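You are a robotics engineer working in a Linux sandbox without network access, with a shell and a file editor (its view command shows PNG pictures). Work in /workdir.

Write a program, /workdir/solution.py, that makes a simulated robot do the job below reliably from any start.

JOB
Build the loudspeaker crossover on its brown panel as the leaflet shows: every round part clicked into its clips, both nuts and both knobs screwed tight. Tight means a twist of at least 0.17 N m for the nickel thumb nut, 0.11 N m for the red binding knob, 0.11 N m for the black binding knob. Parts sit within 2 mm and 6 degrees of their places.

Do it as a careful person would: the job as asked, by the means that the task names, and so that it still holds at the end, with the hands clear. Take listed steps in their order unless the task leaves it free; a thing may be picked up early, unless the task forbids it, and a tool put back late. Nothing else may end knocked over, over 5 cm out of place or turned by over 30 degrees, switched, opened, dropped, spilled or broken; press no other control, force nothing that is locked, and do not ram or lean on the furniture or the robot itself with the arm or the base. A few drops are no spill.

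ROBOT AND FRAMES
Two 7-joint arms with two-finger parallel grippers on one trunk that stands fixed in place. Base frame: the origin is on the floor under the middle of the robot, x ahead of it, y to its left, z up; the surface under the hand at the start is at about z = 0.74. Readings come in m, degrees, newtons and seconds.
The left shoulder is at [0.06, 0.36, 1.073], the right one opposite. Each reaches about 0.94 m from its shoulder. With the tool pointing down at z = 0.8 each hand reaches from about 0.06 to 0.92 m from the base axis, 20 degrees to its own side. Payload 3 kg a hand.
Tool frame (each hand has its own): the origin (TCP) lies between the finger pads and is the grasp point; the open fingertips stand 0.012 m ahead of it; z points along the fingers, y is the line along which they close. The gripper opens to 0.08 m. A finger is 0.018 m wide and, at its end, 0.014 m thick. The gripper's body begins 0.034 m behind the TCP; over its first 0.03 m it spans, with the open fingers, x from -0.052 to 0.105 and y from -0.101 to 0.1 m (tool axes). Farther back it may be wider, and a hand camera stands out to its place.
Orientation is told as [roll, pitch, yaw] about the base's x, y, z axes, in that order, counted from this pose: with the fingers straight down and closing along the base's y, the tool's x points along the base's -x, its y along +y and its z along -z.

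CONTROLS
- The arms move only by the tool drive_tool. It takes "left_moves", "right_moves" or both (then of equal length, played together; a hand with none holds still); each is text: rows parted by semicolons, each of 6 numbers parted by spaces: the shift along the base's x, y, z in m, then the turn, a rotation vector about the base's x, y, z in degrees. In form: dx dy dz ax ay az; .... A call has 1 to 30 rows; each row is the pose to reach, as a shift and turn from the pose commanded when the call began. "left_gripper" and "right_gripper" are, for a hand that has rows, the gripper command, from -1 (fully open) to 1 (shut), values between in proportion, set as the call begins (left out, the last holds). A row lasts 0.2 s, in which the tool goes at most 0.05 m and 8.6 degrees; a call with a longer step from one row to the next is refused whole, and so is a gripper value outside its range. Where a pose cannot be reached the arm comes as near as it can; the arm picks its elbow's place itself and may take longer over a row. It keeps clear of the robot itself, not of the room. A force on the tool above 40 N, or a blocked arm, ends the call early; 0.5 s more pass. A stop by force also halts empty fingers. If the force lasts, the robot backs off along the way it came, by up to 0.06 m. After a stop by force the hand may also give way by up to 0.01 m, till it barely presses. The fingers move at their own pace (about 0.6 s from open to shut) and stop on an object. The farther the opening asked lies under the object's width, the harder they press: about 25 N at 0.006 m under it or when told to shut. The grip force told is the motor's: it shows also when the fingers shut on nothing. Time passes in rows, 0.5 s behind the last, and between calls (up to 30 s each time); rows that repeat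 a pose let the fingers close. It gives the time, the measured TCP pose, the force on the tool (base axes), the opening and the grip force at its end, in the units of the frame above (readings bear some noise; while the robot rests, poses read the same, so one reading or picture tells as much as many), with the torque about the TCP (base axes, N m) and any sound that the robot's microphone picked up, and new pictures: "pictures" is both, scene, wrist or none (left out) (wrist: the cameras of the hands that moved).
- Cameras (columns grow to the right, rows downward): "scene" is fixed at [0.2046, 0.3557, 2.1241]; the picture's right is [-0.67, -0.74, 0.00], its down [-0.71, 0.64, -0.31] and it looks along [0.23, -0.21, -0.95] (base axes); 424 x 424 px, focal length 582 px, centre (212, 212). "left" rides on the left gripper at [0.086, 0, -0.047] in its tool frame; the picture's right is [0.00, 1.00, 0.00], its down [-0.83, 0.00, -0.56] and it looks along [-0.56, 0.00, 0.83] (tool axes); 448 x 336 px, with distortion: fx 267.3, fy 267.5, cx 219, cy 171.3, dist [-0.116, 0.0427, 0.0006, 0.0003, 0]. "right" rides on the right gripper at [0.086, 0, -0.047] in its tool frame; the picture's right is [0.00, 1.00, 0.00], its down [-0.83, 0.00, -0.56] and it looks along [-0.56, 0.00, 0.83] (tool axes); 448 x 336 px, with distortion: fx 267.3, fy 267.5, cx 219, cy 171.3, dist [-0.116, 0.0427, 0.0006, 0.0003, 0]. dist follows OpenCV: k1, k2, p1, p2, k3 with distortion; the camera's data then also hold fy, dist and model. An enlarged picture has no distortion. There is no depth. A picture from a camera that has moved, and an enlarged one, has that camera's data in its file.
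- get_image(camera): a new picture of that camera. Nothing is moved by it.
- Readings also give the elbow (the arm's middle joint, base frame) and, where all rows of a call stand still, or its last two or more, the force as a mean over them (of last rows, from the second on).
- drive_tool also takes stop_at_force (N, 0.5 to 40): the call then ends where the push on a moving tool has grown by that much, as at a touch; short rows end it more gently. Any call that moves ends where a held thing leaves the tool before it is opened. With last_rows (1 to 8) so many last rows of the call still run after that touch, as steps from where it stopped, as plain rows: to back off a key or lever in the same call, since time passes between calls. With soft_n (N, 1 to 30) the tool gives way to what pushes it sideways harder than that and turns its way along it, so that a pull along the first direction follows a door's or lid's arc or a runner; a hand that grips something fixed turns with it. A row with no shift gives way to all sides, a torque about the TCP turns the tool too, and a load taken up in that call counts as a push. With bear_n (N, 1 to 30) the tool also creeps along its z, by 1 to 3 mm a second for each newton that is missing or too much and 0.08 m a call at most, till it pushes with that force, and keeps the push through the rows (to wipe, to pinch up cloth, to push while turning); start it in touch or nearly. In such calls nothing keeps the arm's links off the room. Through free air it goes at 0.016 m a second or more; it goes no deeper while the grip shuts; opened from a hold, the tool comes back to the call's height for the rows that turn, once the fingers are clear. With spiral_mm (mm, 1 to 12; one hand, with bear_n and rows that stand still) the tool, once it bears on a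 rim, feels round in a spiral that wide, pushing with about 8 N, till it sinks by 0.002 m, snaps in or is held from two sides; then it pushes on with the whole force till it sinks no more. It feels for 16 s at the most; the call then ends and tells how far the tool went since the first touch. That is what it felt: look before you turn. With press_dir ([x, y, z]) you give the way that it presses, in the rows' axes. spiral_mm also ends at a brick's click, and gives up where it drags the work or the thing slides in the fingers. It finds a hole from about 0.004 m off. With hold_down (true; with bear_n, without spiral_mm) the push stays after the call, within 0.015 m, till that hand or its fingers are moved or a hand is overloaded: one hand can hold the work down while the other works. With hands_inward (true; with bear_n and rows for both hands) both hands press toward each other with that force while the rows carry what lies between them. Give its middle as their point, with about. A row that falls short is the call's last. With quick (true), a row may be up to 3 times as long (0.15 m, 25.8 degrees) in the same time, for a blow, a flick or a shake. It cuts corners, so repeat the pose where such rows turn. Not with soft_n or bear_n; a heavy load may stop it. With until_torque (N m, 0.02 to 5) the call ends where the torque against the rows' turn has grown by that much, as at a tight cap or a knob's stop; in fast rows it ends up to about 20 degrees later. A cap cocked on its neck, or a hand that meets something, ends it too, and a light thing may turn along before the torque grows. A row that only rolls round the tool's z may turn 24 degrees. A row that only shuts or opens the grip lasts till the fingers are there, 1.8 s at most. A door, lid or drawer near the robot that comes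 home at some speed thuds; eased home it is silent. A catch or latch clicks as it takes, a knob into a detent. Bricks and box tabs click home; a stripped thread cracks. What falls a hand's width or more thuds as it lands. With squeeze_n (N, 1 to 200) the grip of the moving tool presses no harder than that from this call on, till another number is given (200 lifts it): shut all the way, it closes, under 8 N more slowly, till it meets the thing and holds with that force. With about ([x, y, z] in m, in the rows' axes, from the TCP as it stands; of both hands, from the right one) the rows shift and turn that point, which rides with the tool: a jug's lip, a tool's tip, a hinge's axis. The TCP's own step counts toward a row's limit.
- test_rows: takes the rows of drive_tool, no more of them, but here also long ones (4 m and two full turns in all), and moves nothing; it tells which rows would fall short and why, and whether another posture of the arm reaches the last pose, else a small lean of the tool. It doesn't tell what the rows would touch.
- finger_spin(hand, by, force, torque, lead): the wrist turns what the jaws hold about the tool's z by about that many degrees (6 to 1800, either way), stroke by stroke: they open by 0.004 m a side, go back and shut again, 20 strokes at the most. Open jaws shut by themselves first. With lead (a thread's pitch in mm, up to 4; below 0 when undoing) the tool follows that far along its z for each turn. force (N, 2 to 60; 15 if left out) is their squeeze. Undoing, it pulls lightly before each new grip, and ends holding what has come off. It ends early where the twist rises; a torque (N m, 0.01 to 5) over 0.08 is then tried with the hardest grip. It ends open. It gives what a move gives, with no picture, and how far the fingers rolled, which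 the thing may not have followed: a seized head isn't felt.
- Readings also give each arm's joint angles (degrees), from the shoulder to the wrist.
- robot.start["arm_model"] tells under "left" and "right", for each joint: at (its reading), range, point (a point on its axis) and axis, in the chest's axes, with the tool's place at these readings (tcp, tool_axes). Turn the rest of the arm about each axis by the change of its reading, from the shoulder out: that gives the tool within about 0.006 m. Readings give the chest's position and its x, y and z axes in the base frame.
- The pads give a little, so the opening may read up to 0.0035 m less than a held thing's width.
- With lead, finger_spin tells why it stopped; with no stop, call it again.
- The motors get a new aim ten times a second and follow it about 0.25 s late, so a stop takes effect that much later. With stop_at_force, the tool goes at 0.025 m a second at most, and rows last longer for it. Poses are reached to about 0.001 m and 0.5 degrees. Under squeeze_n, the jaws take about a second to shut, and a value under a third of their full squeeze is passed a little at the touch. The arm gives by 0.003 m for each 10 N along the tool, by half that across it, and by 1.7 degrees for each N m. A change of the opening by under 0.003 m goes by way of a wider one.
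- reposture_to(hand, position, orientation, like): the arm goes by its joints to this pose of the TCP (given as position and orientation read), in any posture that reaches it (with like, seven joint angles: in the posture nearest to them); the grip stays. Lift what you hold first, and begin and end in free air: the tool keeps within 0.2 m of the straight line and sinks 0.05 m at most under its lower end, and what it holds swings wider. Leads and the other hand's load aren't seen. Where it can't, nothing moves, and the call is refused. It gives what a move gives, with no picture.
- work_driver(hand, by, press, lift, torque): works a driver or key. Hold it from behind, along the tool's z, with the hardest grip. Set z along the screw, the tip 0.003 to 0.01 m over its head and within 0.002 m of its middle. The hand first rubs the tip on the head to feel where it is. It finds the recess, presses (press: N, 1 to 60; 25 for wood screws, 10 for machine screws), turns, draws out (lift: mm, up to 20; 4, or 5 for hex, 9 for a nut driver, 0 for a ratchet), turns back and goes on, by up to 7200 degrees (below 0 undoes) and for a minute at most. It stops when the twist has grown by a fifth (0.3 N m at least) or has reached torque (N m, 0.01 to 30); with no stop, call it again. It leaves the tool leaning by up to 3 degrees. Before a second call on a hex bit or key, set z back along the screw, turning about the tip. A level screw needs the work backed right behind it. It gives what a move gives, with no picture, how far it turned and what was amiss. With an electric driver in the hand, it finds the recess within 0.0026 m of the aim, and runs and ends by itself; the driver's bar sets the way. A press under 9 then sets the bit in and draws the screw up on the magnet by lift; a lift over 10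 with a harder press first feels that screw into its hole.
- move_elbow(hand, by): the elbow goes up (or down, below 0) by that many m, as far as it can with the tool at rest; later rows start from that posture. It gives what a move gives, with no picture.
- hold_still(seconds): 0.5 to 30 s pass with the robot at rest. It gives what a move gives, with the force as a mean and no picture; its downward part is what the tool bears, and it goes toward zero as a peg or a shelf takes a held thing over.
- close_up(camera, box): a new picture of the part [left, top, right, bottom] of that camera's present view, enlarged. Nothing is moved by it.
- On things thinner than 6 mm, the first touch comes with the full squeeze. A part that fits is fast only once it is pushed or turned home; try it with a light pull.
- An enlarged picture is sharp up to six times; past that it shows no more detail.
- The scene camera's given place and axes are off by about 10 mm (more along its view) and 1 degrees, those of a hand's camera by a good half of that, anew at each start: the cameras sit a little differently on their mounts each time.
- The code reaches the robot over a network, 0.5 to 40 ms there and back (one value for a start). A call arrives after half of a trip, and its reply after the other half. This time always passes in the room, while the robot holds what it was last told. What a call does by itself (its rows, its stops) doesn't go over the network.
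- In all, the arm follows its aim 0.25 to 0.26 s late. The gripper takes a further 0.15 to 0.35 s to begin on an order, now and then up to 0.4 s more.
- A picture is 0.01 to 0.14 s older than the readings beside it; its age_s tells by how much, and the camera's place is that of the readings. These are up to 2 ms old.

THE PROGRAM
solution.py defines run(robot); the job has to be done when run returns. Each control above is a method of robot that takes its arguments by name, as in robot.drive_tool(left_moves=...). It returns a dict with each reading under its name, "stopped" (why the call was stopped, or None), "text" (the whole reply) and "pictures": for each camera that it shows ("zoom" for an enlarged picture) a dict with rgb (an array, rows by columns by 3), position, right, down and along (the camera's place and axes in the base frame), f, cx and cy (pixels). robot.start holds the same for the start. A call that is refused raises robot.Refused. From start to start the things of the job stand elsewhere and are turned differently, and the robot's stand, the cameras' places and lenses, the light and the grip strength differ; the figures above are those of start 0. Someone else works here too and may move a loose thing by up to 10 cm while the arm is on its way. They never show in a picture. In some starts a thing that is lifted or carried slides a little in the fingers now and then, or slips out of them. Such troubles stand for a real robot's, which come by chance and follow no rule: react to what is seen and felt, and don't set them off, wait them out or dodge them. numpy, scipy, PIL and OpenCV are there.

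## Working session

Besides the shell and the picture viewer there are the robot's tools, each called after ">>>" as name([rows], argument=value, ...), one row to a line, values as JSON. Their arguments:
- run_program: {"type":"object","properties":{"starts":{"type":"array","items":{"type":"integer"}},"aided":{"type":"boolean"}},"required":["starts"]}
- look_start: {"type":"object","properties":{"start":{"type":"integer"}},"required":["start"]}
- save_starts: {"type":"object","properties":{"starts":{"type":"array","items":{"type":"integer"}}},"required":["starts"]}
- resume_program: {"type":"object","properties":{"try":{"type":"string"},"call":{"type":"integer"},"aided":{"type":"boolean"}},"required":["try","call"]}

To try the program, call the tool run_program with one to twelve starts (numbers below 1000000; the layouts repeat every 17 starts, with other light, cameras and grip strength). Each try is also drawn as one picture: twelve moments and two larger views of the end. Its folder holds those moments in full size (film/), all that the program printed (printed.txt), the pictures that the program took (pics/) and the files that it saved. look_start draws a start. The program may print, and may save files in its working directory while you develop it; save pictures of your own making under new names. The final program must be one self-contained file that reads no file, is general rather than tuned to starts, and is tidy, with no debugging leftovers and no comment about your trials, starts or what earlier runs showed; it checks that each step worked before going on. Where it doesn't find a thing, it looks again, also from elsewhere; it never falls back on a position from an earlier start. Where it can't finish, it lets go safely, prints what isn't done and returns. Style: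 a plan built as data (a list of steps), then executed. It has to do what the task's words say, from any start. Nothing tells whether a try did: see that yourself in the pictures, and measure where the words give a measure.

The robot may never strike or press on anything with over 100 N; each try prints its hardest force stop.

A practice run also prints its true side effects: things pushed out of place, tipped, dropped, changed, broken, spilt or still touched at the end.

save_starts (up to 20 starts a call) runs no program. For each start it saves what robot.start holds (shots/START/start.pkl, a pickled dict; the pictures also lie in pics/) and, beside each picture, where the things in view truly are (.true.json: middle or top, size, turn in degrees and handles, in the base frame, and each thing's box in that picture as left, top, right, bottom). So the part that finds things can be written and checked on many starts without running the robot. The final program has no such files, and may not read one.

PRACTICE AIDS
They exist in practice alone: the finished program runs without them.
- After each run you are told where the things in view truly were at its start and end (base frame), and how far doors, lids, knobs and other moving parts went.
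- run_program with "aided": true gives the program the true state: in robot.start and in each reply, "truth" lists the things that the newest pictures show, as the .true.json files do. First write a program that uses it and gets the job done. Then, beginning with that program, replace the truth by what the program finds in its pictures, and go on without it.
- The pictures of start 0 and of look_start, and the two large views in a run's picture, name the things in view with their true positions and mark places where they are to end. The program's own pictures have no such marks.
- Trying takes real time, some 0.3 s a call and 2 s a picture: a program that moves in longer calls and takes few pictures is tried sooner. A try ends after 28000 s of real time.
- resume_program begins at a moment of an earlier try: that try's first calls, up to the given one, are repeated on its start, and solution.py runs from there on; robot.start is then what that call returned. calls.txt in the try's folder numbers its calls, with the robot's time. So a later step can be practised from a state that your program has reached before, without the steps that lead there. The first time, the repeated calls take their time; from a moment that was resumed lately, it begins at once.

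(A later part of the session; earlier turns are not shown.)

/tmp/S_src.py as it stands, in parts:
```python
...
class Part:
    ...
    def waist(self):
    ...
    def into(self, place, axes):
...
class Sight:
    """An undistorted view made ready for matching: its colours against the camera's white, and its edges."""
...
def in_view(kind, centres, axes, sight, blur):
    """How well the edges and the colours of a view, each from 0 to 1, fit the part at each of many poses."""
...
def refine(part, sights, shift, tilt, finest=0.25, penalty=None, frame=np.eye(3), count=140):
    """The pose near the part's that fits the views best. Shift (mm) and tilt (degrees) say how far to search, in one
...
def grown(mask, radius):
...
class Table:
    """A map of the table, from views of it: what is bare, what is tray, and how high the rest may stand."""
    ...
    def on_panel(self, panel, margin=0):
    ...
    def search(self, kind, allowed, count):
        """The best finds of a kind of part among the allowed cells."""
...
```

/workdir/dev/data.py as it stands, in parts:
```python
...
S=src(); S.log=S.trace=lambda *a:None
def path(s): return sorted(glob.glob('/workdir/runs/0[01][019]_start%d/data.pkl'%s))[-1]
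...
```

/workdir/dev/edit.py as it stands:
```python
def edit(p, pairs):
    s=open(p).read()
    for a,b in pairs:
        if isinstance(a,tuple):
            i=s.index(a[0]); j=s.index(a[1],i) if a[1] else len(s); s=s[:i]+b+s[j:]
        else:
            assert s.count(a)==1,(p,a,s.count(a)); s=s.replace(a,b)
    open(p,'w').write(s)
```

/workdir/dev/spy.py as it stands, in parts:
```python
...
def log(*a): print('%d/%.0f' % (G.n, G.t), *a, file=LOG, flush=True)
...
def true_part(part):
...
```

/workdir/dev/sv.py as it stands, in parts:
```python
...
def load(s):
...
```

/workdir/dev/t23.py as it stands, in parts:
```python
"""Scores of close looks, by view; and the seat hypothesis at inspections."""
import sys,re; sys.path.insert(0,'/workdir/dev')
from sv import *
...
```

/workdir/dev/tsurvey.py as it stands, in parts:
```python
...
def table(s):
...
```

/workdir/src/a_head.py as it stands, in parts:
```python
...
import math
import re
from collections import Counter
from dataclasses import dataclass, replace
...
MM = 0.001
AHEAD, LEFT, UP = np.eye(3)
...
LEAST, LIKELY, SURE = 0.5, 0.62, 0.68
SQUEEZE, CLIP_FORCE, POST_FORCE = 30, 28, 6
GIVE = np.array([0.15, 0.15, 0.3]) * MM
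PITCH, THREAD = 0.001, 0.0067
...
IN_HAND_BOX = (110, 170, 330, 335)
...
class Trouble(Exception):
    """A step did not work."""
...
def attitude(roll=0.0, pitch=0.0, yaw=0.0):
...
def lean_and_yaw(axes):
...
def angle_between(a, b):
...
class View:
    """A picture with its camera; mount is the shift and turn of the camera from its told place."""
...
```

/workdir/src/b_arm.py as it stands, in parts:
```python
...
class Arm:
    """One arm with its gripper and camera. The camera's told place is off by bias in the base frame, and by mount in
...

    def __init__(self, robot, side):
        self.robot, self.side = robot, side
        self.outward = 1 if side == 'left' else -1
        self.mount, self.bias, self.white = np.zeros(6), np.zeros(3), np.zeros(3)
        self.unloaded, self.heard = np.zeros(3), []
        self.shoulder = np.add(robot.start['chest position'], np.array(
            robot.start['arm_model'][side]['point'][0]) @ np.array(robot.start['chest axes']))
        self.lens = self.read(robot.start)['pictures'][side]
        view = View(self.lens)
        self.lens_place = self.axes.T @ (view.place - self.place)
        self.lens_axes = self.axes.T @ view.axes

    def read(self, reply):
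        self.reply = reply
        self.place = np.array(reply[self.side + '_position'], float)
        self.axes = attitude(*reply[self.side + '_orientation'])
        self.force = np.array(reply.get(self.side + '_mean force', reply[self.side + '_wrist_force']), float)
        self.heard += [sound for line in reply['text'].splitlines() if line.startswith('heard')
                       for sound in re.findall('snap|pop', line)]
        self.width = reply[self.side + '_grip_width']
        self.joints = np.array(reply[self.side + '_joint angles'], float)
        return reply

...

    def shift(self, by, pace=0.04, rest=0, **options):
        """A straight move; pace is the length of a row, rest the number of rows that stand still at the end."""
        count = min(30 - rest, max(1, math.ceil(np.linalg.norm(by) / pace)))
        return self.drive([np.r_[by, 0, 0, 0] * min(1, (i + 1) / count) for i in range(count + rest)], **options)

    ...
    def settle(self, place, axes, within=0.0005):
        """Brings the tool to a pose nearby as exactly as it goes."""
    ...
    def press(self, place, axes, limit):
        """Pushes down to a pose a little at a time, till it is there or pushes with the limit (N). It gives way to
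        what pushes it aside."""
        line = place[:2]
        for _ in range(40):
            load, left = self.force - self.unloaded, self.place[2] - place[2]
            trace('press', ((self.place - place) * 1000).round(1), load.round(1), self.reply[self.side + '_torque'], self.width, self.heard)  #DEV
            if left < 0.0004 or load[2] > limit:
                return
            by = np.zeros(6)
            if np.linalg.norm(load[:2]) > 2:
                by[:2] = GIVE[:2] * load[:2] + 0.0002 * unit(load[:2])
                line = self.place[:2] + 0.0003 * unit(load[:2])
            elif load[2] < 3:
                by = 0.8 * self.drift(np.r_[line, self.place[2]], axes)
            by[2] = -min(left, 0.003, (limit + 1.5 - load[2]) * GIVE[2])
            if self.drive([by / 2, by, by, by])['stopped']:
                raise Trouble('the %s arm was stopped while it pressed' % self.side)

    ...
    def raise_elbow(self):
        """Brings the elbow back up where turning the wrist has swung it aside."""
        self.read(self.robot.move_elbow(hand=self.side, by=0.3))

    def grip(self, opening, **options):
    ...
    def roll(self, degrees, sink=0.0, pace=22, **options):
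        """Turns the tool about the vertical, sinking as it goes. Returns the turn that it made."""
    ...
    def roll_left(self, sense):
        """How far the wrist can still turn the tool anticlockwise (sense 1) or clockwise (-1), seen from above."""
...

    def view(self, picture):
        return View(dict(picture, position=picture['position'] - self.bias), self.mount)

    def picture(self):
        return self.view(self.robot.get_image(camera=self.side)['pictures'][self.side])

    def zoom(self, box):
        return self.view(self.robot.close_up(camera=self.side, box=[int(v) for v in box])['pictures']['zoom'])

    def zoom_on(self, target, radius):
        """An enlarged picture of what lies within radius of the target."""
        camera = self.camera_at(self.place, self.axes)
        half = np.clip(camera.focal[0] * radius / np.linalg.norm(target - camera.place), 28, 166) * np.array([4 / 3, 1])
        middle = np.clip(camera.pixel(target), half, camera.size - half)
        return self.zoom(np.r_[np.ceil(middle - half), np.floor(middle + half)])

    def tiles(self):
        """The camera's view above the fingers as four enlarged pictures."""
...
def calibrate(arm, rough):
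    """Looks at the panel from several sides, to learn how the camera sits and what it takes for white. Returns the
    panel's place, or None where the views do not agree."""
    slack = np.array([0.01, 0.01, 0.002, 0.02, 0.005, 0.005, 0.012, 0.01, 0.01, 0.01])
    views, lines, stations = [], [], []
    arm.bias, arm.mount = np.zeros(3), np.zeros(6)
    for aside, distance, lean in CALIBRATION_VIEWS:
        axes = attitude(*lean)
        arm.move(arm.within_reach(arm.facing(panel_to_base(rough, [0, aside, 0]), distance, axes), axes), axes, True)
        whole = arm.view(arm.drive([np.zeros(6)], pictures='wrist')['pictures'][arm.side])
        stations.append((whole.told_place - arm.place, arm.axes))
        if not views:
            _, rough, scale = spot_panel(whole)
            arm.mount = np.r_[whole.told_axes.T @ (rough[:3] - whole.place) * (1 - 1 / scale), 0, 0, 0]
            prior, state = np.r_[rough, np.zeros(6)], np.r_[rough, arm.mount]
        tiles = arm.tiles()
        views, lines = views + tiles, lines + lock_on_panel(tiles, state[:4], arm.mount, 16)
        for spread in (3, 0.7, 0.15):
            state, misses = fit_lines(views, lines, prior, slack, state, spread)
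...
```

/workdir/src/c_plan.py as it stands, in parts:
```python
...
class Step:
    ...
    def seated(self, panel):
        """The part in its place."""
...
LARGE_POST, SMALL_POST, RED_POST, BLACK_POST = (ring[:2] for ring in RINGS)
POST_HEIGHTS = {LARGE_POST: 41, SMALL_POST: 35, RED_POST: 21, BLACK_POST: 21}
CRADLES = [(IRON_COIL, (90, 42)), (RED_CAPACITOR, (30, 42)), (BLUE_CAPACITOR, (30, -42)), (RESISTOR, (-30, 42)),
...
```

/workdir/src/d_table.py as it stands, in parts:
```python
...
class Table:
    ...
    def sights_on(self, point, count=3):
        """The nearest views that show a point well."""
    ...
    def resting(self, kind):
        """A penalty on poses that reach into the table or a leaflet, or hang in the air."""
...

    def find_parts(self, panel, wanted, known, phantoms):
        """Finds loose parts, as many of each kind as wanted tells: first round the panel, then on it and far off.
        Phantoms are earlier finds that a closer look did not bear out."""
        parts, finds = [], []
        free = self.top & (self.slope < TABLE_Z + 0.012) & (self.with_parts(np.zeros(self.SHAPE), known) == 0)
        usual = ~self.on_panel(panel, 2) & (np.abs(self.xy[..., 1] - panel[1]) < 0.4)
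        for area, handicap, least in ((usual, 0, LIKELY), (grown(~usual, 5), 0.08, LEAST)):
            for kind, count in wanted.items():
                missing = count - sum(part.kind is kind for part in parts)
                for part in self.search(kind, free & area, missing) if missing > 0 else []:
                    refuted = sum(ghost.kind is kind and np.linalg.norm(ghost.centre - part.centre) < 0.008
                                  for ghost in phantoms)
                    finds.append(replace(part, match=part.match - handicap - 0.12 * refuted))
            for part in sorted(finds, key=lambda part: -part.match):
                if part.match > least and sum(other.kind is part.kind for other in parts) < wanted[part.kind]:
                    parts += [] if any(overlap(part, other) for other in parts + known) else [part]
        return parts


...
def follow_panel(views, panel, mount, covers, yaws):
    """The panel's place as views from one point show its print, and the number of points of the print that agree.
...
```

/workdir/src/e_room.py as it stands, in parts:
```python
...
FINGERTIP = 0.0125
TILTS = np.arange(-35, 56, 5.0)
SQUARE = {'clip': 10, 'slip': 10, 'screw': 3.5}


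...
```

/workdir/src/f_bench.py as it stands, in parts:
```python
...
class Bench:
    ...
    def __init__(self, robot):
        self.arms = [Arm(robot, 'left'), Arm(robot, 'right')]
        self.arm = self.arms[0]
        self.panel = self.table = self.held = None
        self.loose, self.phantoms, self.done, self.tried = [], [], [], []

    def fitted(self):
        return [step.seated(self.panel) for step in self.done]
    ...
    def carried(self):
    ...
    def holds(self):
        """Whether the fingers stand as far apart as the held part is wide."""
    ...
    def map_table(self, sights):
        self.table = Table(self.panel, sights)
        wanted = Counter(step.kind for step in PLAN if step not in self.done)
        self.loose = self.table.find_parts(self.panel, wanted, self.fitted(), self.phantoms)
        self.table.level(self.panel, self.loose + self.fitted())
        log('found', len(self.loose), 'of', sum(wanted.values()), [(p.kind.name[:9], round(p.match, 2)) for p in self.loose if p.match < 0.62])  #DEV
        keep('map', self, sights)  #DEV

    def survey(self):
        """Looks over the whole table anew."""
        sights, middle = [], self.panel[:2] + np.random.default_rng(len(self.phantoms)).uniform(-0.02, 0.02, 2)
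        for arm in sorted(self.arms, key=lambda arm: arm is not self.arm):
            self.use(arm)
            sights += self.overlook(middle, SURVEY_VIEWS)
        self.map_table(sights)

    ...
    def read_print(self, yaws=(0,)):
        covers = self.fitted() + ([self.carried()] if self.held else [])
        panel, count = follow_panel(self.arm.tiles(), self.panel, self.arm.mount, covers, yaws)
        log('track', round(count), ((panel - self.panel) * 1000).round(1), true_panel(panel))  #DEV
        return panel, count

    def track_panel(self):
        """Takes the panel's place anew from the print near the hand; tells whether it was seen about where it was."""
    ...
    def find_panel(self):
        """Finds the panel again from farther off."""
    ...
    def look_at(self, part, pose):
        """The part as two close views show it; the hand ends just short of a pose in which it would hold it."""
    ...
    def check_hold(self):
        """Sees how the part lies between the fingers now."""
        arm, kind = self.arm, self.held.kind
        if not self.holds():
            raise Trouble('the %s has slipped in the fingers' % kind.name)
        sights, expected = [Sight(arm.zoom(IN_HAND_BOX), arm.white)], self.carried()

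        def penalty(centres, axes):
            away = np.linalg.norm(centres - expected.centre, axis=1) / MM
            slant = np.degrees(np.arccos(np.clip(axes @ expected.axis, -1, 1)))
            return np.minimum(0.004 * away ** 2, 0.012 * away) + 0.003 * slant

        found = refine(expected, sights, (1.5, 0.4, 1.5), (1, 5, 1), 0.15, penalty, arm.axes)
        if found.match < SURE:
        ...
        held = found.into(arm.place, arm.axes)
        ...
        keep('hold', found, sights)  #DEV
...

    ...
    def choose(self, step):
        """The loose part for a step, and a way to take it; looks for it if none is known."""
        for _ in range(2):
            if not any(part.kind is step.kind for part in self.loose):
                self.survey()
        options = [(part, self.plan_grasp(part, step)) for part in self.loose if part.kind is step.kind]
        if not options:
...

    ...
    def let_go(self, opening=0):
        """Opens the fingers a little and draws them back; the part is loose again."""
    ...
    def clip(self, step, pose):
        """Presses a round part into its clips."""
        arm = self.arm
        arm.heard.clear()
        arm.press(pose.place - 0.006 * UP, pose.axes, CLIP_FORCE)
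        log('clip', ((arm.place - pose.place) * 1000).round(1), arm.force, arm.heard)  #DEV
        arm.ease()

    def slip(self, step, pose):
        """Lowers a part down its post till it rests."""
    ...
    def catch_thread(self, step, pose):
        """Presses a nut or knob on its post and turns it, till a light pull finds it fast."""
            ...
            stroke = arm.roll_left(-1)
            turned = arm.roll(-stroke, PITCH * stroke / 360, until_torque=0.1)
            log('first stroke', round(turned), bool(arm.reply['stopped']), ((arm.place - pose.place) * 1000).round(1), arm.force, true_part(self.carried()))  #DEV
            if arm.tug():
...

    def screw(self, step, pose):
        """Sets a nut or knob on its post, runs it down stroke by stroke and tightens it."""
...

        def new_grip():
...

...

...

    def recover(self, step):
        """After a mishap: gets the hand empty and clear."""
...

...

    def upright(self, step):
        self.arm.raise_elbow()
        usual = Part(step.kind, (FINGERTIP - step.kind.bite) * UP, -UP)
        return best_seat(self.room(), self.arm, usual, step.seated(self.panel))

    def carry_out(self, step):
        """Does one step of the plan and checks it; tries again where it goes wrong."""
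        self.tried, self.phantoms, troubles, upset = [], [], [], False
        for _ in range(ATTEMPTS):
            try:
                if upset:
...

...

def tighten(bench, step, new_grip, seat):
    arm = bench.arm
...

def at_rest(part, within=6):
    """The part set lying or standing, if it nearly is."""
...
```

```bash
cd /workdir && cat > /tmp/e.py <<'E'
import sys; sys.path.insert(0,'/workdir/dev')
from edit import edit
edit('src/a_head.py',[("import re\n",""),
("SQUEEZE, CLIP_FORCE, POST_FORCE = 30, 28, 6","SQUEEZE, HARD_SQUEEZE, CLIP_FORCE, POST_FORCE = 30, 35, 28, 6")])
edit('src/b_arm.py',[
("""    def __init__(self, robot, side):
        self.robot, self.side = robot, side""","""    def __init__(self, robot, side, sounds):
        self.robot, self.side, self.sounds = robot, side, sounds"""),
("self.unloaded, self.heard = np.zeros(3), []","self.unloaded, self.still = np.zeros(3), True"),
(("    def read(self, reply):","    def shift(self"),'''    def call(self, control, **arguments):
        try:
            reply = getattr(self.robot, control)(**arguments)
        except self.robot.Refused as error:
            raise Trouble('the robot refused %s for its %s arm' % (control, self.side)) from error
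        self.sounds += [word for word in str(reply.get('heard')).replace(',', ' ').split() if word in ('snap', 'pop')]
        return reply

    def read(self, reply):
        self.reply = reply
        self.place = np.array(reply[self.side + '_position'], float)
        self.axes = attitude(*reply[self.side + '_orientation'])
        self.force = np.array(reply.get(self.side + '_mean force', reply[self.side + '_wrist_force']), float)
        self.width = reply[self.side + '_grip_width']
        self.joints = np.array(reply[self.side + '_joint angles'], float)
        return reply

    def drive(self, rows, opening=None, **options):
        options[self.side + '_moves'] = '; '.join(' '.join('%.5f' % v for v in row) for row in rows)
        if opening is not None:
            options[self.side + '_gripper'] = float(np.clip(1 - opening / 0.04, -1, 1))
        self.still = not np.any(rows)
        return self.read(self.call('drive_tool', **options))

    def come_to_rest(self):
        """Waits for the arm to stand still, as a picture is a little older than the pose that is told with it."""
        if not self.still:
            self.read(self.call('hold_still', seconds=0.5))
        self.still = True

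'''),
("self.width, self.heard)  #DEV","self.width, self.sounds)  #DEV"),
("""        self.read(self.robot.move_elbow(hand=self.side, by=0.3))
""","""        self.read(self.call('move_elbow', hand=self.side, by=0.3))
        self.still = False
"""),
(("    def view(self, picture):","    def zoom_on("),'''    def view(self, picture):
        return View(dict(picture, position=picture['position'] - self.bias), self.mount)

    def picture(self):
        self.come_to_rest()
        return self.view(self.call('get_image', camera=self.side)['pictures'][self.side])

    def zoom(self, box):
        self.come_to_rest()
        return self.view(self.call('close_up', camera=self.side, box=[int(v) for v in box])['pictures']['zoom'])

'''),
("        whole = arm.view(arm.drive([np.zeros(6)], pictures='wrist')['pictures'][arm.side])\n","        whole = arm.picture()\n"),
])
edit('src/e_room.py',[("SQUARE = {'clip': 10, 'slip': 10, 'screw': 3.5}\n","")])
edit('src/c_plan.py',[("POST_HEIGHTS = {","""# For each action: how askew a part may be held (degrees), and how high (mm) and aslant it may look in its place.
SQUARE = {'clip': 10, 'slip': 10, 'screw': 3.5}
SITS = {'clip': (2.4, 5), 'slip': (2.4, 8), 'screw': (1.5, 6)}
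POST_HEIGHTS = {""")])
edit('src/d_table.py',[
("""    def find_parts(self, panel, wanted, known, phantoms):
        \"\"\"Finds loose parts, as many of each kind as wanted tells: first round the panel, then on it and far off.
        Phantoms are earlier finds that a closer look did not bear out.\"\"\"
        parts, finds = [], []
""","""    def find_parts(self, panel, wanted, known, phantoms, expected=()):
        \"\"\"Finds loose parts, as many of each kind as wanted tells: first round the panel, then on it and far off.
        Phantoms are earlier finds that a closer look did not bear out; expected are those that may still hold.\"\"\"
        parts, finds = [], []
        for part in expected:
            sights = self.sights_on(part.centre)
            found = refine(part, sights, 1.0, 3, 0.5, self.resting(part.kind)) if sights else part
            finds.append(replace(found, match=found.match + 0.04))
""")])
edit('src/f_bench.py',[
("        self.arms = [Arm(robot, 'left'), Arm(robot, 'right')]\n","        self.sounds = []\n        self.arms = [Arm(robot, side, self.sounds) for side in ('left', 'right')]\n"),
("self.table.find_parts(self.panel, wanted, self.fitted(), self.phantoms)","self.table.find_parts(self.panel, wanted, self.fitted(), self.phantoms, self.loose)"),
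("""        for _ in range(2):
            if not any(part.kind is step.kind for part in self.loose):
                self.survey()
""","""        for phantoms in (self.phantoms, []):
            if not any(part.kind is step.kind for part in self.loose):
                self.phantoms = phantoms
                self.survey()
"""),
("""        sights, middle = [], self.panel[:2] + np.random.default_rng(len(self.phantoms)).uniform(-0.02, 0.02, 2)
""","""        sights, middle = [], self.panel[:2] + self.chance.uniform(-0.02, 0.02, 2)
"""),
("        self.loose, self.phantoms, self.done, self.tried = [], [], [], []\n","        self.loose, self.phantoms, self.done, self.tried = [], [], [], []\n        self.chance = np.random.default_rng(0)\n"),
("        arm.heard.clear()\n",""),
("arm.force, arm.heard)  #DEV","arm.force, self.sounds)  #DEV"),
(("    def screw(self, step, pose):","    def recover(self"),'''    def new_grip(self, step, squeeze):
        """Lets go of a nut or knob on its post, winds the wrist back and takes hold again. Returns the free stroke."""
        arm, kind, seat = self.arm, step.kind, step.seated(self.panel)
        arm.grip(2 * kind.radius + 0.008)
        arm.roll(arm.roll_left(1))
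        place = seat.waist() + (FINGERTIP - kind.bite + PITCH) * UP
        arm.settle(place, attitude(yaw=lean_and_yaw(arm.axes)[1]), 0.0007)
        arm.grip(0, squeeze_n=squeeze)
        self.held = seat.into(arm.place, arm.axes)
        if not self.holds():
            self.let_go(2 * kind.radius + 0.008)
            raise Trouble('the %s has come off its post' % kind.name)
        return arm.roll_left(-1)

    def tighten(self, step):
        """Turns a seated nut or knob on till the fingers slip. Tells whether it stands the twist that makes it tight."""
        arm = self.arm
        for degrees, margin in ((90, 2.0), (30, 1.15)):
            self.new_grip(step, HARD_SQUEEZE)
            turned = arm.roll(-degrees, pace=3, until_torque=margin * step.twist)
            log('tighten', margin, round(turned), bool(arm.reply['stopped']), arm.reply[arm.side + '_torque'][2], arm.reply[arm.side + '_finger_force'], true_part(step.seated(self.panel)))  #DEV
            if arm.reply['stopped']:
                return True
        return False

    def screw(self, step, pose):
        """Sets a nut or knob on its post, runs it down stroke by stroke and tightens it."""
        arm = self.arm
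        self.catch_thread(step, pose)
        for _ in range(12):
            stroke = self.new_grip(step, SQUEEZE)
            turned = arm.roll(-stroke, PITCH * stroke / 360, until_torque=0.1)
            log('stroke', round(turned), bool(arm.reply['stopped']), arm.force, arm.width, arm.reply['stopped'] and true_part(step.seated(self.panel)))  #DEV
            if arm.reply['stopped'] and self.tighten(step):
                return
        raise Trouble('the %s does not come tight' % step.kind.name)

    def inspect(self, step, pose):
        """Looks whether the part that was just let go sits in its place; more strictly if a clip was not heard."""
        part = self.loose[-1]
        found = self.look_at(step.seated(self.panel), pose)
        if not self.track_panel():
            self.find_panel()
        seat = step.seated(self.panel)
        off, slant = (found.centre - seat.centre) / MM, angle_between(found.axis, seat.axis)
        slant = slant if step.kind.sided else min(slant, 180 - slant)
        silent = step.action == 'clip' and self.sounds[-1:] != ['snap']
        log('inspect', off.round(1), round(slant, 1), self.sounds)  #DEV
        self.loose.remove(part)
        level = np.all(np.array([off[2], slant]) < np.array(SITS[step.action]) / (2.5 if silent else 1))
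        if found.match > LEAST and level and np.linalg.norm(off) < 4:
            return
        self.loose.append(found if found.match > LEAST else part)
        raise Trouble('the %s does not sit in its place' % step.kind.name)

'''),
("""            turned = arm.roll(-stroke, PITCH * stroke / 360, until_torque=0.1)
            log('stroke', round(turned), bool""","""            before = arm.joints[6]  #DEV
            arm.roll(-stroke, PITCH * stroke / 360, until_torque=0.1)
            log('stroke', round(arm.joints[6] - before), bool"""),
("""            turned = arm.roll(-degrees, pace=3, until_torque=margin * step.twist)
            log('tighten', margin, round(turned),""","""            before = arm.joints[6]  #DEV
            arm.roll(-degrees, pace=3, until_torque=margin * step.twist)
            log('tighten', margin, round(arm.joints[6] - before),"""),
("""    def upright(self, step):
""","""    def upright(self, step):
        \"\"\"An easy pose over a screwed part, with the elbow back up.\"\"\"
"""),
("""        self.tried, self.phantoms, troubles, upset = [], [], [], False
""","""        self.tried, self.phantoms, troubles, upset = [], [], [], False
        self.sounds.clear()
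"""),
(("def tighten(bench, step, new_grip, seat):","def at_rest("),""),
("""        sights, expected = [Sight(arm.zoom(IN_HAND_BOX), arm.white)], self.carried()
""","""        sights = [Sight(arm.zoom(IN_HAND_BOX), arm.white)]
        expected = self.carried()
"""),
("""        covers = self.fitted() + ([self.carried()] if self.held else [])
        panel, count = follow_panel(self.arm.tiles(), self.panel""","""        tiles, covers = self.arm.tiles(), self.fitted() + ([self.carried()] if self.held else [])
        panel, count = follow_panel(tiles, self.panel"""),
])
E
python3 /tmp/e.py && dev/build.sh && grep -n "heard\|\.robot\." src/*.py
```

```text
1952 solution.py
src/b_arm.py:24:        except self.robot.Refused as error:
src/b_arm.py:26:        self.sounds += [word for word in str(reply.get('heard')).replace(',', ' ').split() if word in ('snap', 'pop')]
src/f_bench.py:394:        """Looks whether the part that was just let go sits in its place; more strictly if a clip was not heard."""
```

```bash
cd /workdir && cat > dev/sv3.py <<'E'
"""Dumps every find of both search areas with its parts of the score and its error."""
import sys; sys.path.insert(0,'/workdir/dev')
from sv import *
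from multiprocessing import Pool
WANT=S.Counter(st.kind for st in S.PLAN)
def one(s):
    P,sights,truth=load(s); T=S.Table(P,sights); out=[]
    free=T.top&(T.slope<S.TABLE_Z+.012); usual=~T.on_panel(P,2)&(np.abs(T.xy[...,1]-P[1])<.4)
    for ai,area in enumerate((usual,S.grown(~usual,5))):
        for k,n in WANT.items():
            for p in T.search(k,free&area,n):
                e=min([np.linalg.norm(p.centre-t['centre'])*1000 for t in truth if t['name']==k.name],default=-1)
                comp=[np.ravel(S.in_view(k,p.centre[None],p.axis[None],g,.75)) for g in T.sights_on(p.centre)]
                out.append((s,ai,k.name,p.centre,p.axis,p.match,e,comp))
    pickle.dump((out,truth,P),open('/tmp/finds%d.pkl'%s,'wb')); print(s,flush=True)
if __name__=='__main__':
    with Pool(2,maxtasksperchild=1) as p: p.map(one,range(17),1)
E
(OMP_NUM_THREADS=1 timeout 3000 python3 dev/sv3.py > /tmp/sv3.log 2>&1 &)
```

```text
(no output)
```

>>> run_program(starts=[46,36,35,50,34,38,48,39,40,44,49,41], aided=true)

```text
start 46: the simulator could not run this start; take another

start 36: the simulator could not run this start; take another

start 35: the simulator could not run this start; take another

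start 50: the simulator could not run this start; take another

start 34: the program crashed; ended at 2303 s after 2005 calls; force stops 0; side effects: xo nut1 is still touched; picture: runs/023_start34/film.png
truly, at the start (base frame, m): large air coil middle [0.677, -0.163, 0.765], turned -90.0 degrees; clamp disc middle [0.607, -0.163, 0.762], turned -90.0 degrees; small air coil middle [0.43, -0.216, 0.75], turned 150.0 degrees; clamp disc middle [0.607, -0.251, 0.762], turned -90.0 degrees; red post collar middle [0.511, -0.241, 0.756], turned 110.0 degrees; black post collar middle [0.795, -0.261, 0.744], turned 165.0 degrees; green power resistor middle [0.575, 0.411, 0.747], turned 48.0 degrees; blue film capacitor middle [0.752, 0.387, 0.748], turned -126.0 degrees; white speaker fuse middle [0.546, 0.295, 0.759], turned 112.0 degrees; yellow film capacitor middle [0.433, 0.229, 0.753], turned -109.0 degrees; red tweeter capacitor middle [0.742, 0.25, 0.75], turned 49.0 degrees; green power resistor middle [0.625, 0.397, 0.747], turned 60.0 degrees; iron-cored coil middle [0.71, 0.151, 0.752], turned 62.0 degrees; nickel thumb nut middle [0.69, 0.032, 0.747], turned 47.0 degrees; nickel thumb nut middle [0.472, -0.302, 0.747], turned 122.0 degrees; red binding knob middle [0.717, -0.301, 0.749], turned 81.0 degrees
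truly, at the end (base frame, m): large air coil middle [0.607, 0.127, 0.767], turned -174.0 degrees; clamp disc middle [0.609, 0.047, 0.776], turned -3.0 degrees; clamp disc middle [0.606, 0.126, 0.782], turned -176.0 degrees; black post collar middle [0.615, -0.067, 0.758], turned 142.0 degrees; red tweeter capacitor middle [0.55, 0.038, 0.769], turned 90.0 degrees; iron-cored coil middle [0.498, 0.125, 0.771], turned 89.0 degrees; nickel thumb nut middle [0.605, 0.128, 0.831], turned -172.0 degrees; nickel thumb nut middle [0.472, -0.302, 0.747], turned 122.0 degrees; red binding knob middle [0.616, -0.021, 0.771], turned 165.0 degrees; black binding knob middle [0.615, -0.067, 0.771], turned -95.0 degrees; crossover panel middle [0.56, 0.039, 0.767], turned -90.0 degrees; grey capacitor carrier middle [0.597, 0.285, 0.754], turned -90.0 degrees; leaflet middle [0.874, -0.004, 0.873], turned -91.0 degrees; grey coil carrier middle [0.595, -0.205, 0.751], turned -90.0 degrees
the white speaker fuse has slipped in the fingers; trying again
the fingers met something beside the red tweeter capacitor; trying again
the left arm was stopped on its way; trying again
the black post collar is not where it was seen; trying again
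the large air coil has slipped in the fingers; trying again
the large air coil has slipped in the fingers; trying again
the right arm falls short of its aim; trying again
the right arm falls short of its aim; trying again
the right arm falls short of its aim; trying again
the right arm falls short of its aim; trying again
the left arm was stopped on its way; trying again
the clamp disc has slipped in the fingers; trying again
the left arm falls short of its aim; trying again
the left arm falls short of its aim; trying again
the left arm falls short of its aim; trying again
Traceback (most recent call last):
  File "solution.py", line 1951, in run
    try: _run(robot)
         ~~~~^^^^^^^
  File "solution.py", line 1870, in run
    bench.carry_out(step)
    ~~~~~~~~~~~~~~~^^^^^^
  File "solution.py", line 1831, in carry_out
    if self.attempt(step):
       ~~~~~~~~~~~~^^^^^^
  File "solution.py", line 1805, in attempt
    pose = pose or self.line_up(step)
                   ~~~~~~~~~~~~^^^^^^
  File "solution.py", line 1687, in line_up
    self.check_hold()
    ~~~~~~~~~~~~~~~^^
  File "solution.py", line 1539, in check_hold
    sights = [Sight(arm.zoom(IN_HAND_BOX), arm.white)]
                    ~~~~~~~~^^^^^^^^^^^^^
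  File "solution.py", line 518, in zoom
    self.come_to_rest()
    ~~~~~~~~~~~~~~~~~^^
  File "solution.py", line 348, in come_to_rest
    self.read(self.call('hold_still', seconds=0.5))
              ~~~~~~~~~^^^^^^^^^^^^^^^^^^^^^^^^^^^
  File "solution.py", line 323, in call
    reply = getattr(self.robot, control)(**arguments)
  File "solution.py", line 1897, in f
    if G.t > LIMIT: log('TIME LIMIT'); raise SystemError('time limit')
                                       ^^^^^^^^^^^^^^^^^^^^^^^^^^^^^^^
SystemError: time limit

start 38: the program ran to its end; ended at 2159 s after 1840 calls; force stops 0; side effects: none; picture: runs/023_start38/film.png
truly, at the start (base frame, m): large air coil middle [0.712, -0.104, 0.765], turned 29.0 degrees; clamp disc middle [0.607, -0.113, 0.762], turned -90.0 degrees; small air coil middle [0.518, -0.102, 0.762], turned 125.0 degrees; clamp disc middle [0.607, -0.201, 0.762], turned -90.0 degrees; red post collar middle [0.412, -0.121, 0.744], turned -155.0 degrees; black post collar middle [0.42, 0.09, 0.744], turned 4.0 degrees; green power resistor middle [0.754, 0.299, 0.747], turned -108.0 degrees; blue film capacitor middle [0.566, 0.451, 0.748], turned 149.0 degrees; white speaker fuse middle [0.408, 0.209, 0.747], turned -64.0 degrees; yellow film capacitor middle [0.686, 0.042, 0.753], turned 179.0 degrees; red tweeter capacitor middle [0.697, 0.25, 0.762], turned 36.0 degrees; green power resistor middle [0.431, 0.139, 0.747], turned -18.0 degrees; iron-cored coil middle [0.719, 0.165, 0.752], turned 51.0 degrees; nickel thumb nut middle [0.71, 0.086, 0.747], turned -68.0 degrees; nickel thumb nut middle [0.704, -0.015, 0.747], turned 114.0 degrees; red binding knob middle [0.473, -0.265, 0.749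], turned 33.0 degrees
truly, at the end (base frame, m): large air coil middle [0.606, 0.177, 0.767], turned -6.0 degrees; clamp disc middle [0.606, 0.177, 0.782], turned -91.0 degrees; small air coil middle [0.609, 0.098, 0.764], turned 15.0 degrees; clamp disc middle [0.609, 0.098, 0.776], turned -105.0 degrees; red post collar middle [0.614, 0.03, 0.758], turned -156.0 degrees; black post collar middle [0.614, -0.016, 0.758], turned 44.0 degrees; green power resistor middle [0.569, 0.004, 0.766], turned -90.0 degrees; blue film capacitor middle [0.501, 0.09, 0.767], turned 90.0 degrees; white speaker fuse middle [0.495, 0.004, 0.766], turned -90.0 degrees; yellow film capacitor middle [0.545, 0.176, 0.772], turned 90.0 degrees; red tweeter capacitor middle [0.549, 0.09, 0.769], turned 90.0 degrees; green power resistor middle [0.532, 0.004, 0.766], turned -90.0 degrees; iron-cored coil middle [0.498, 0.176, 0.771], turned 90.0 degrees; nickel thumb nut middle [0.606, 0.178, 0.792], turned -49.0 degrees; nickel thumb nut middle [0.609, 0.098, 0.786], turned 153.0 degrees; red binding knob middle [0.615, 0.03, 0.771], turned 163.0 degrees
the white speaker fuse has slipped in the fingers; trying again
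the white speaker fuse is not where it was seen; trying again
the fingers met something beside the green power resistor; trying again
the fingers met something beside the green power resistor; trying again
the fingers met something beside the green power resistor; trying again
the fingers met something beside the green power resistor; trying again
the fingers met something beside the green power resistor; trying again
the fingers met something beside the green power resistor; trying again
the fingers met something beside the green power resistor; trying again
the fingers met something beside the green power resistor; trying again
the fingers met something beside the green power resistor; trying again
the fingers met something beside the green power resistor; trying again
the blue film capacitor is not where it was seen; trying again
The crossover is built.

start 48: the program ran to its end; ended at 1888 s after 1536 calls; force stops 1, the hardest at 40 N; side effects: none; picture: runs/023_start48/film.png
truly, at the start (base frame, m): large air coil middle [0.457, 0.06, 0.753], turned -127.0 degrees; clamp disc middle [0.657, -0.113, 0.762], turned -90.0 degrees; small air coil middle [0.717, -0.107, 0.762], turned 99.0 degrees; clamp disc middle [0.657, -0.201, 0.762], turned -90.0 degrees; red post collar middle [0.779, -0.035, 0.744], turned -79.0 degrees; black post collar middle [0.758, 0.201, 0.744], turned -85.0 degrees; green power resistor middle [0.783, 0.391, 0.747], turned -109.0 degrees; blue film capacitor middle [0.577, 0.334, 0.76], turned -176.0 degrees; white speaker fuse middle [0.528, 0.36, 0.759], turned 77.0 degrees; yellow film capacitor middle [0.632, 0.464, 0.753], turned 1.0 degrees; red tweeter capacitor middle [0.452, 0.371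, 0.75], turned 15.0 degrees; green power resistor middle [0.518, 0.46, 0.747], turned 14.0 degrees; iron-cored coil middle [0.692, 0.462, 0.752], turned 22.0 degrees; nickel thumb nut middle [0.797, -0.22, 0.747], turned -128.0 degrees; nickel thumb nut middle [0.537, -0.228, 0.759], turned -164.0 degrees; red binding knob middle [0.498, -0.117, 0.749], turned -4.0 degrees
truly, at the end (base frame, m): large air coil middle [0.655, 0.177, 0.767], turned -132.0 degrees; clamp disc middle [0.655, 0.176, 0.782], turned 45.0 degrees; small air coil middle [0.658, 0.097, 0.764], turned 114.0 degrees; clamp disc middle [0.658, 0.097, 0.776], turned -72.0 degrees; red post collar middle [0.663, 0.029, 0.758], turned -72.0 degrees; black post collar middle [0.663, -0.018, 0.758], turned -2.0 degrees; green power resistor middle [0.617, 0.002, 0.766], turned 89.0 degrees; yellow film capacitor middle [0.594, 0.175, 0.772], turned -91.0 degrees; red tweeter capacitor middle [0.598, 0.089, 0.769], turned -91.0 degrees; green power resistor middle [0.58, 0.003, 0.766], turned -91.0 degrees; nickel thumb nut middle [0.658, 0.096, 0.786], turned 45.0 degrees; nickel thumb nut middle [0.655, 0.177, 0.792], turned 13.0 degrees; red binding knob middle [0.664, 0.028, 0.771], turned 174.0 degrees; black binding knob middle [0.663, -0.018, 0.771], turned 18.0 degrees; black hardware carrier middle [0.645, 0.565, 0.749], turned -90.0 degrees; grey capacitor carrier middle [0.645, 0.335, 0.754], turned -90.0 degrees
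the left arm was stopped on its way; trying again
the green power resistor has slipped in the fingers; trying again
the fingers met something beside the green power resistor; trying again
The crossover is built.

start 39: the simulator could not run this start; take another

start 40: the simulator could not run this start; take another

start 44: the simulator could not run this start; take another

start 49: the program ran to its end; ended at 1878 s after 1501 calls; force stops 0; side effects: none; picture: runs/023_start49/film.png
truly, at the start (base frame, m): large air coil middle [0.749, -0.278, 0.753], turned -167.0 degrees; clamp disc middle [0.607, -0.163, 0.762], turned -90.0 degrees; small air coil middle [0.518, -0.211, 0.762], turned -126.0 degrees; clamp disc middle [0.607, -0.251, 0.762], turned -90.0 degrees; red post collar middle [0.813, -0.218, 0.744], turned 15.0 degrees; black post collar middle [0.719, 0.074, 0.744], turned -152.0 degrees; green power resistor middle [0.734, 0.233, 0.747], turned -75.0 degrees; blue film capacitor middle [0.439, 0.35, 0.748], turned 178.0 degrees; white speaker fuse middle [0.407, 0.148, 0.747], turned -8.0 degrees; yellow film capacitor middle [0.563, 0.242, 0.769], turned -90.0 degrees; red tweeter capacitor middle [0.676, 0.203, 0.762], turned -114.0 degrees; green power resistor middle [0.546, 0.397, 0.747], turned 93.0 degrees; iron-cored coil middle [0.437, 0.249, 0.752], turned -86.0 degrees; nickel thumb nut middle [0.409, -0.197, 0.747], turned -35.0 degrees; nickel thumb nut middle [0.73, -0.118, 0.747], turned 160.0 degrees; red binding knob middle [0.519, -0.312, 0.749], turned -77.0 degrees
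truly, at the end (base frame, m): large air coil middle [0.607, 0.126, 0.767], turned -146.0 degrees; clamp disc middle [0.607, 0.126, 0.782], turned -75.0 degrees; small air coil middle [0.611, 0.047, 0.764], turned 105.0 degrees; clamp disc middle [0.611, 0.047, 0.776], turned -92.0 degrees; black post collar middle [0.615, -0.067, 0.758], turned -153.0 degrees; green power resistor middle [0.57, -0.048, 0.766], turned -90.0 degrees; yellow film capacitor middle [0.546, 0.125, 0.772], turned -90.0 degrees; red tweeter capacitor middle [0.55, 0.039, 0.769], turned -90.0 degrees; nickel thumb nut middle [0.61, 0.047, 0.786], turned 3.0 degrees; nickel thumb nut middle [0.607, 0.127, 0.792], turned -39.0 degrees; black binding knob middle [0.616, -0.068, 0.771], turned -159.0 degrees; brass thumb nut middle [0.503, 0.517, 0.759], turned -90.0 degrees; brass thumb nut middle [0.503, 0.463, 0.759], turned -90.0 degrees; nylon spacer middle [0.503, 0.567, 0.756], turned -90.0 degrees; brass thumb nut middle [0.557, 0.517, 0.759], turned -90.0 degrees; brass thumb nut middle [0.557, 0.463, 0.759], turned -90.0 degrees
the nickel thumb nut has slipped in the fingers; trying again
The crossover is built.

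start 41: the program ran to its end; ended at 1955 s after 1608 calls; force stops 0; side effects: none; picture: runs/023_start41/film.png
truly, at the start (base frame, m): large air coil middle [0.754, -0.008, 0.753], turned 133.0 degrees; clamp disc middle [0.65, -0.209, 0.762], turned -91.0 degrees; small air coil middle [0.805, -0.314, 0.75], turned -151.0 degrees; clamp disc middle [0.648, -0.297, 0.762], turned -91.0 degrees; red post collar middle [0.799, -0.166, 0.744], turned -135.0 degrees; black post collar middle [0.792, -0.1, 0.744], turned -48.0 degrees; green power resistor middle [0.512, 0.266, 0.747], turned -126.0 degrees; blue film capacitor middle [0.489, 0.046, 0.748], turned -149.0 degrees; white speaker fuse middle [0.622, 0.326, 0.754], turned 106.0 degrees; yellow film capacitor middle [0.489, 0.344, 0.753], turned -42.0 degrees; red tweeter capacitor middle [0.796, 0.128, 0.75], turned 117.0 degrees; green power resistor middle [0.724, -0.107, 0.747], turned 115.0 degrees; iron-cored coil middle [0.726, 0.361, 0.752], turned -131.0 degrees; nickel thumb nut middle [0.699, -0.37, 0.747], turned 163.0 degrees; nickel thumb nut middle [0.603, -0.227, 0.759], turned -72.0 degrees; red binding knob middle [0.481, -0.323, 0.749], turned 24.0 degrees
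truly, at the end (base frame, m): large air coil middle [0.655, 0.076, 0.767], turned 48.0 degrees; clamp disc middle [0.655, 0.077, 0.782], turned -111.0 degrees; small air coil middle [0.658, -0.004, 0.764], turned -165.0 degrees; clamp disc middle [0.657, -0.003, 0.776], turned -122.0 degrees; red post collar middle [0.663, -0.071, 0.758], turned -156.0 degrees; black post collar middle [0.662, -0.117, 0.758], turned -46.0 degrees; green power resistor middle [0.617, -0.097, 0.766], turned -91.0 degrees; blue film capacitor middle [0.55, -0.011, 0.768], turned -91.0 degrees; white speaker fuse middle [0.543, -0.096, 0.766], turned -91.0 degrees; yellow film capacitor middle [0.594, 0.075, 0.772], turned -91.0 degrees; red tweeter capacitor middle [0.598, -0.011, 0.77], turned 89.0 degrees; green power resistor middle [0.58, -0.096, 0.766], turned 89.0 degrees; iron-cored coil middle [0.547, 0.076, 0.771], turned -91.0 degrees; nickel thumb nut middle [0.658, -0.003, 0.786], turned -91.0 degrees; nickel thumb nut middle [0.655, 0.077, 0.792], turned 115.0 degrees; red binding knob middle [0.663, -0.071, 0.771], turned -168.0 degrees
the left arm was stopped on its way; trying again
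the fingers met something beside the green power resistor; trying again
the fingers met something beside the green power resistor; trying again
the yellow film capacitor is not where it was seen; trying again
The crossover is built.
```

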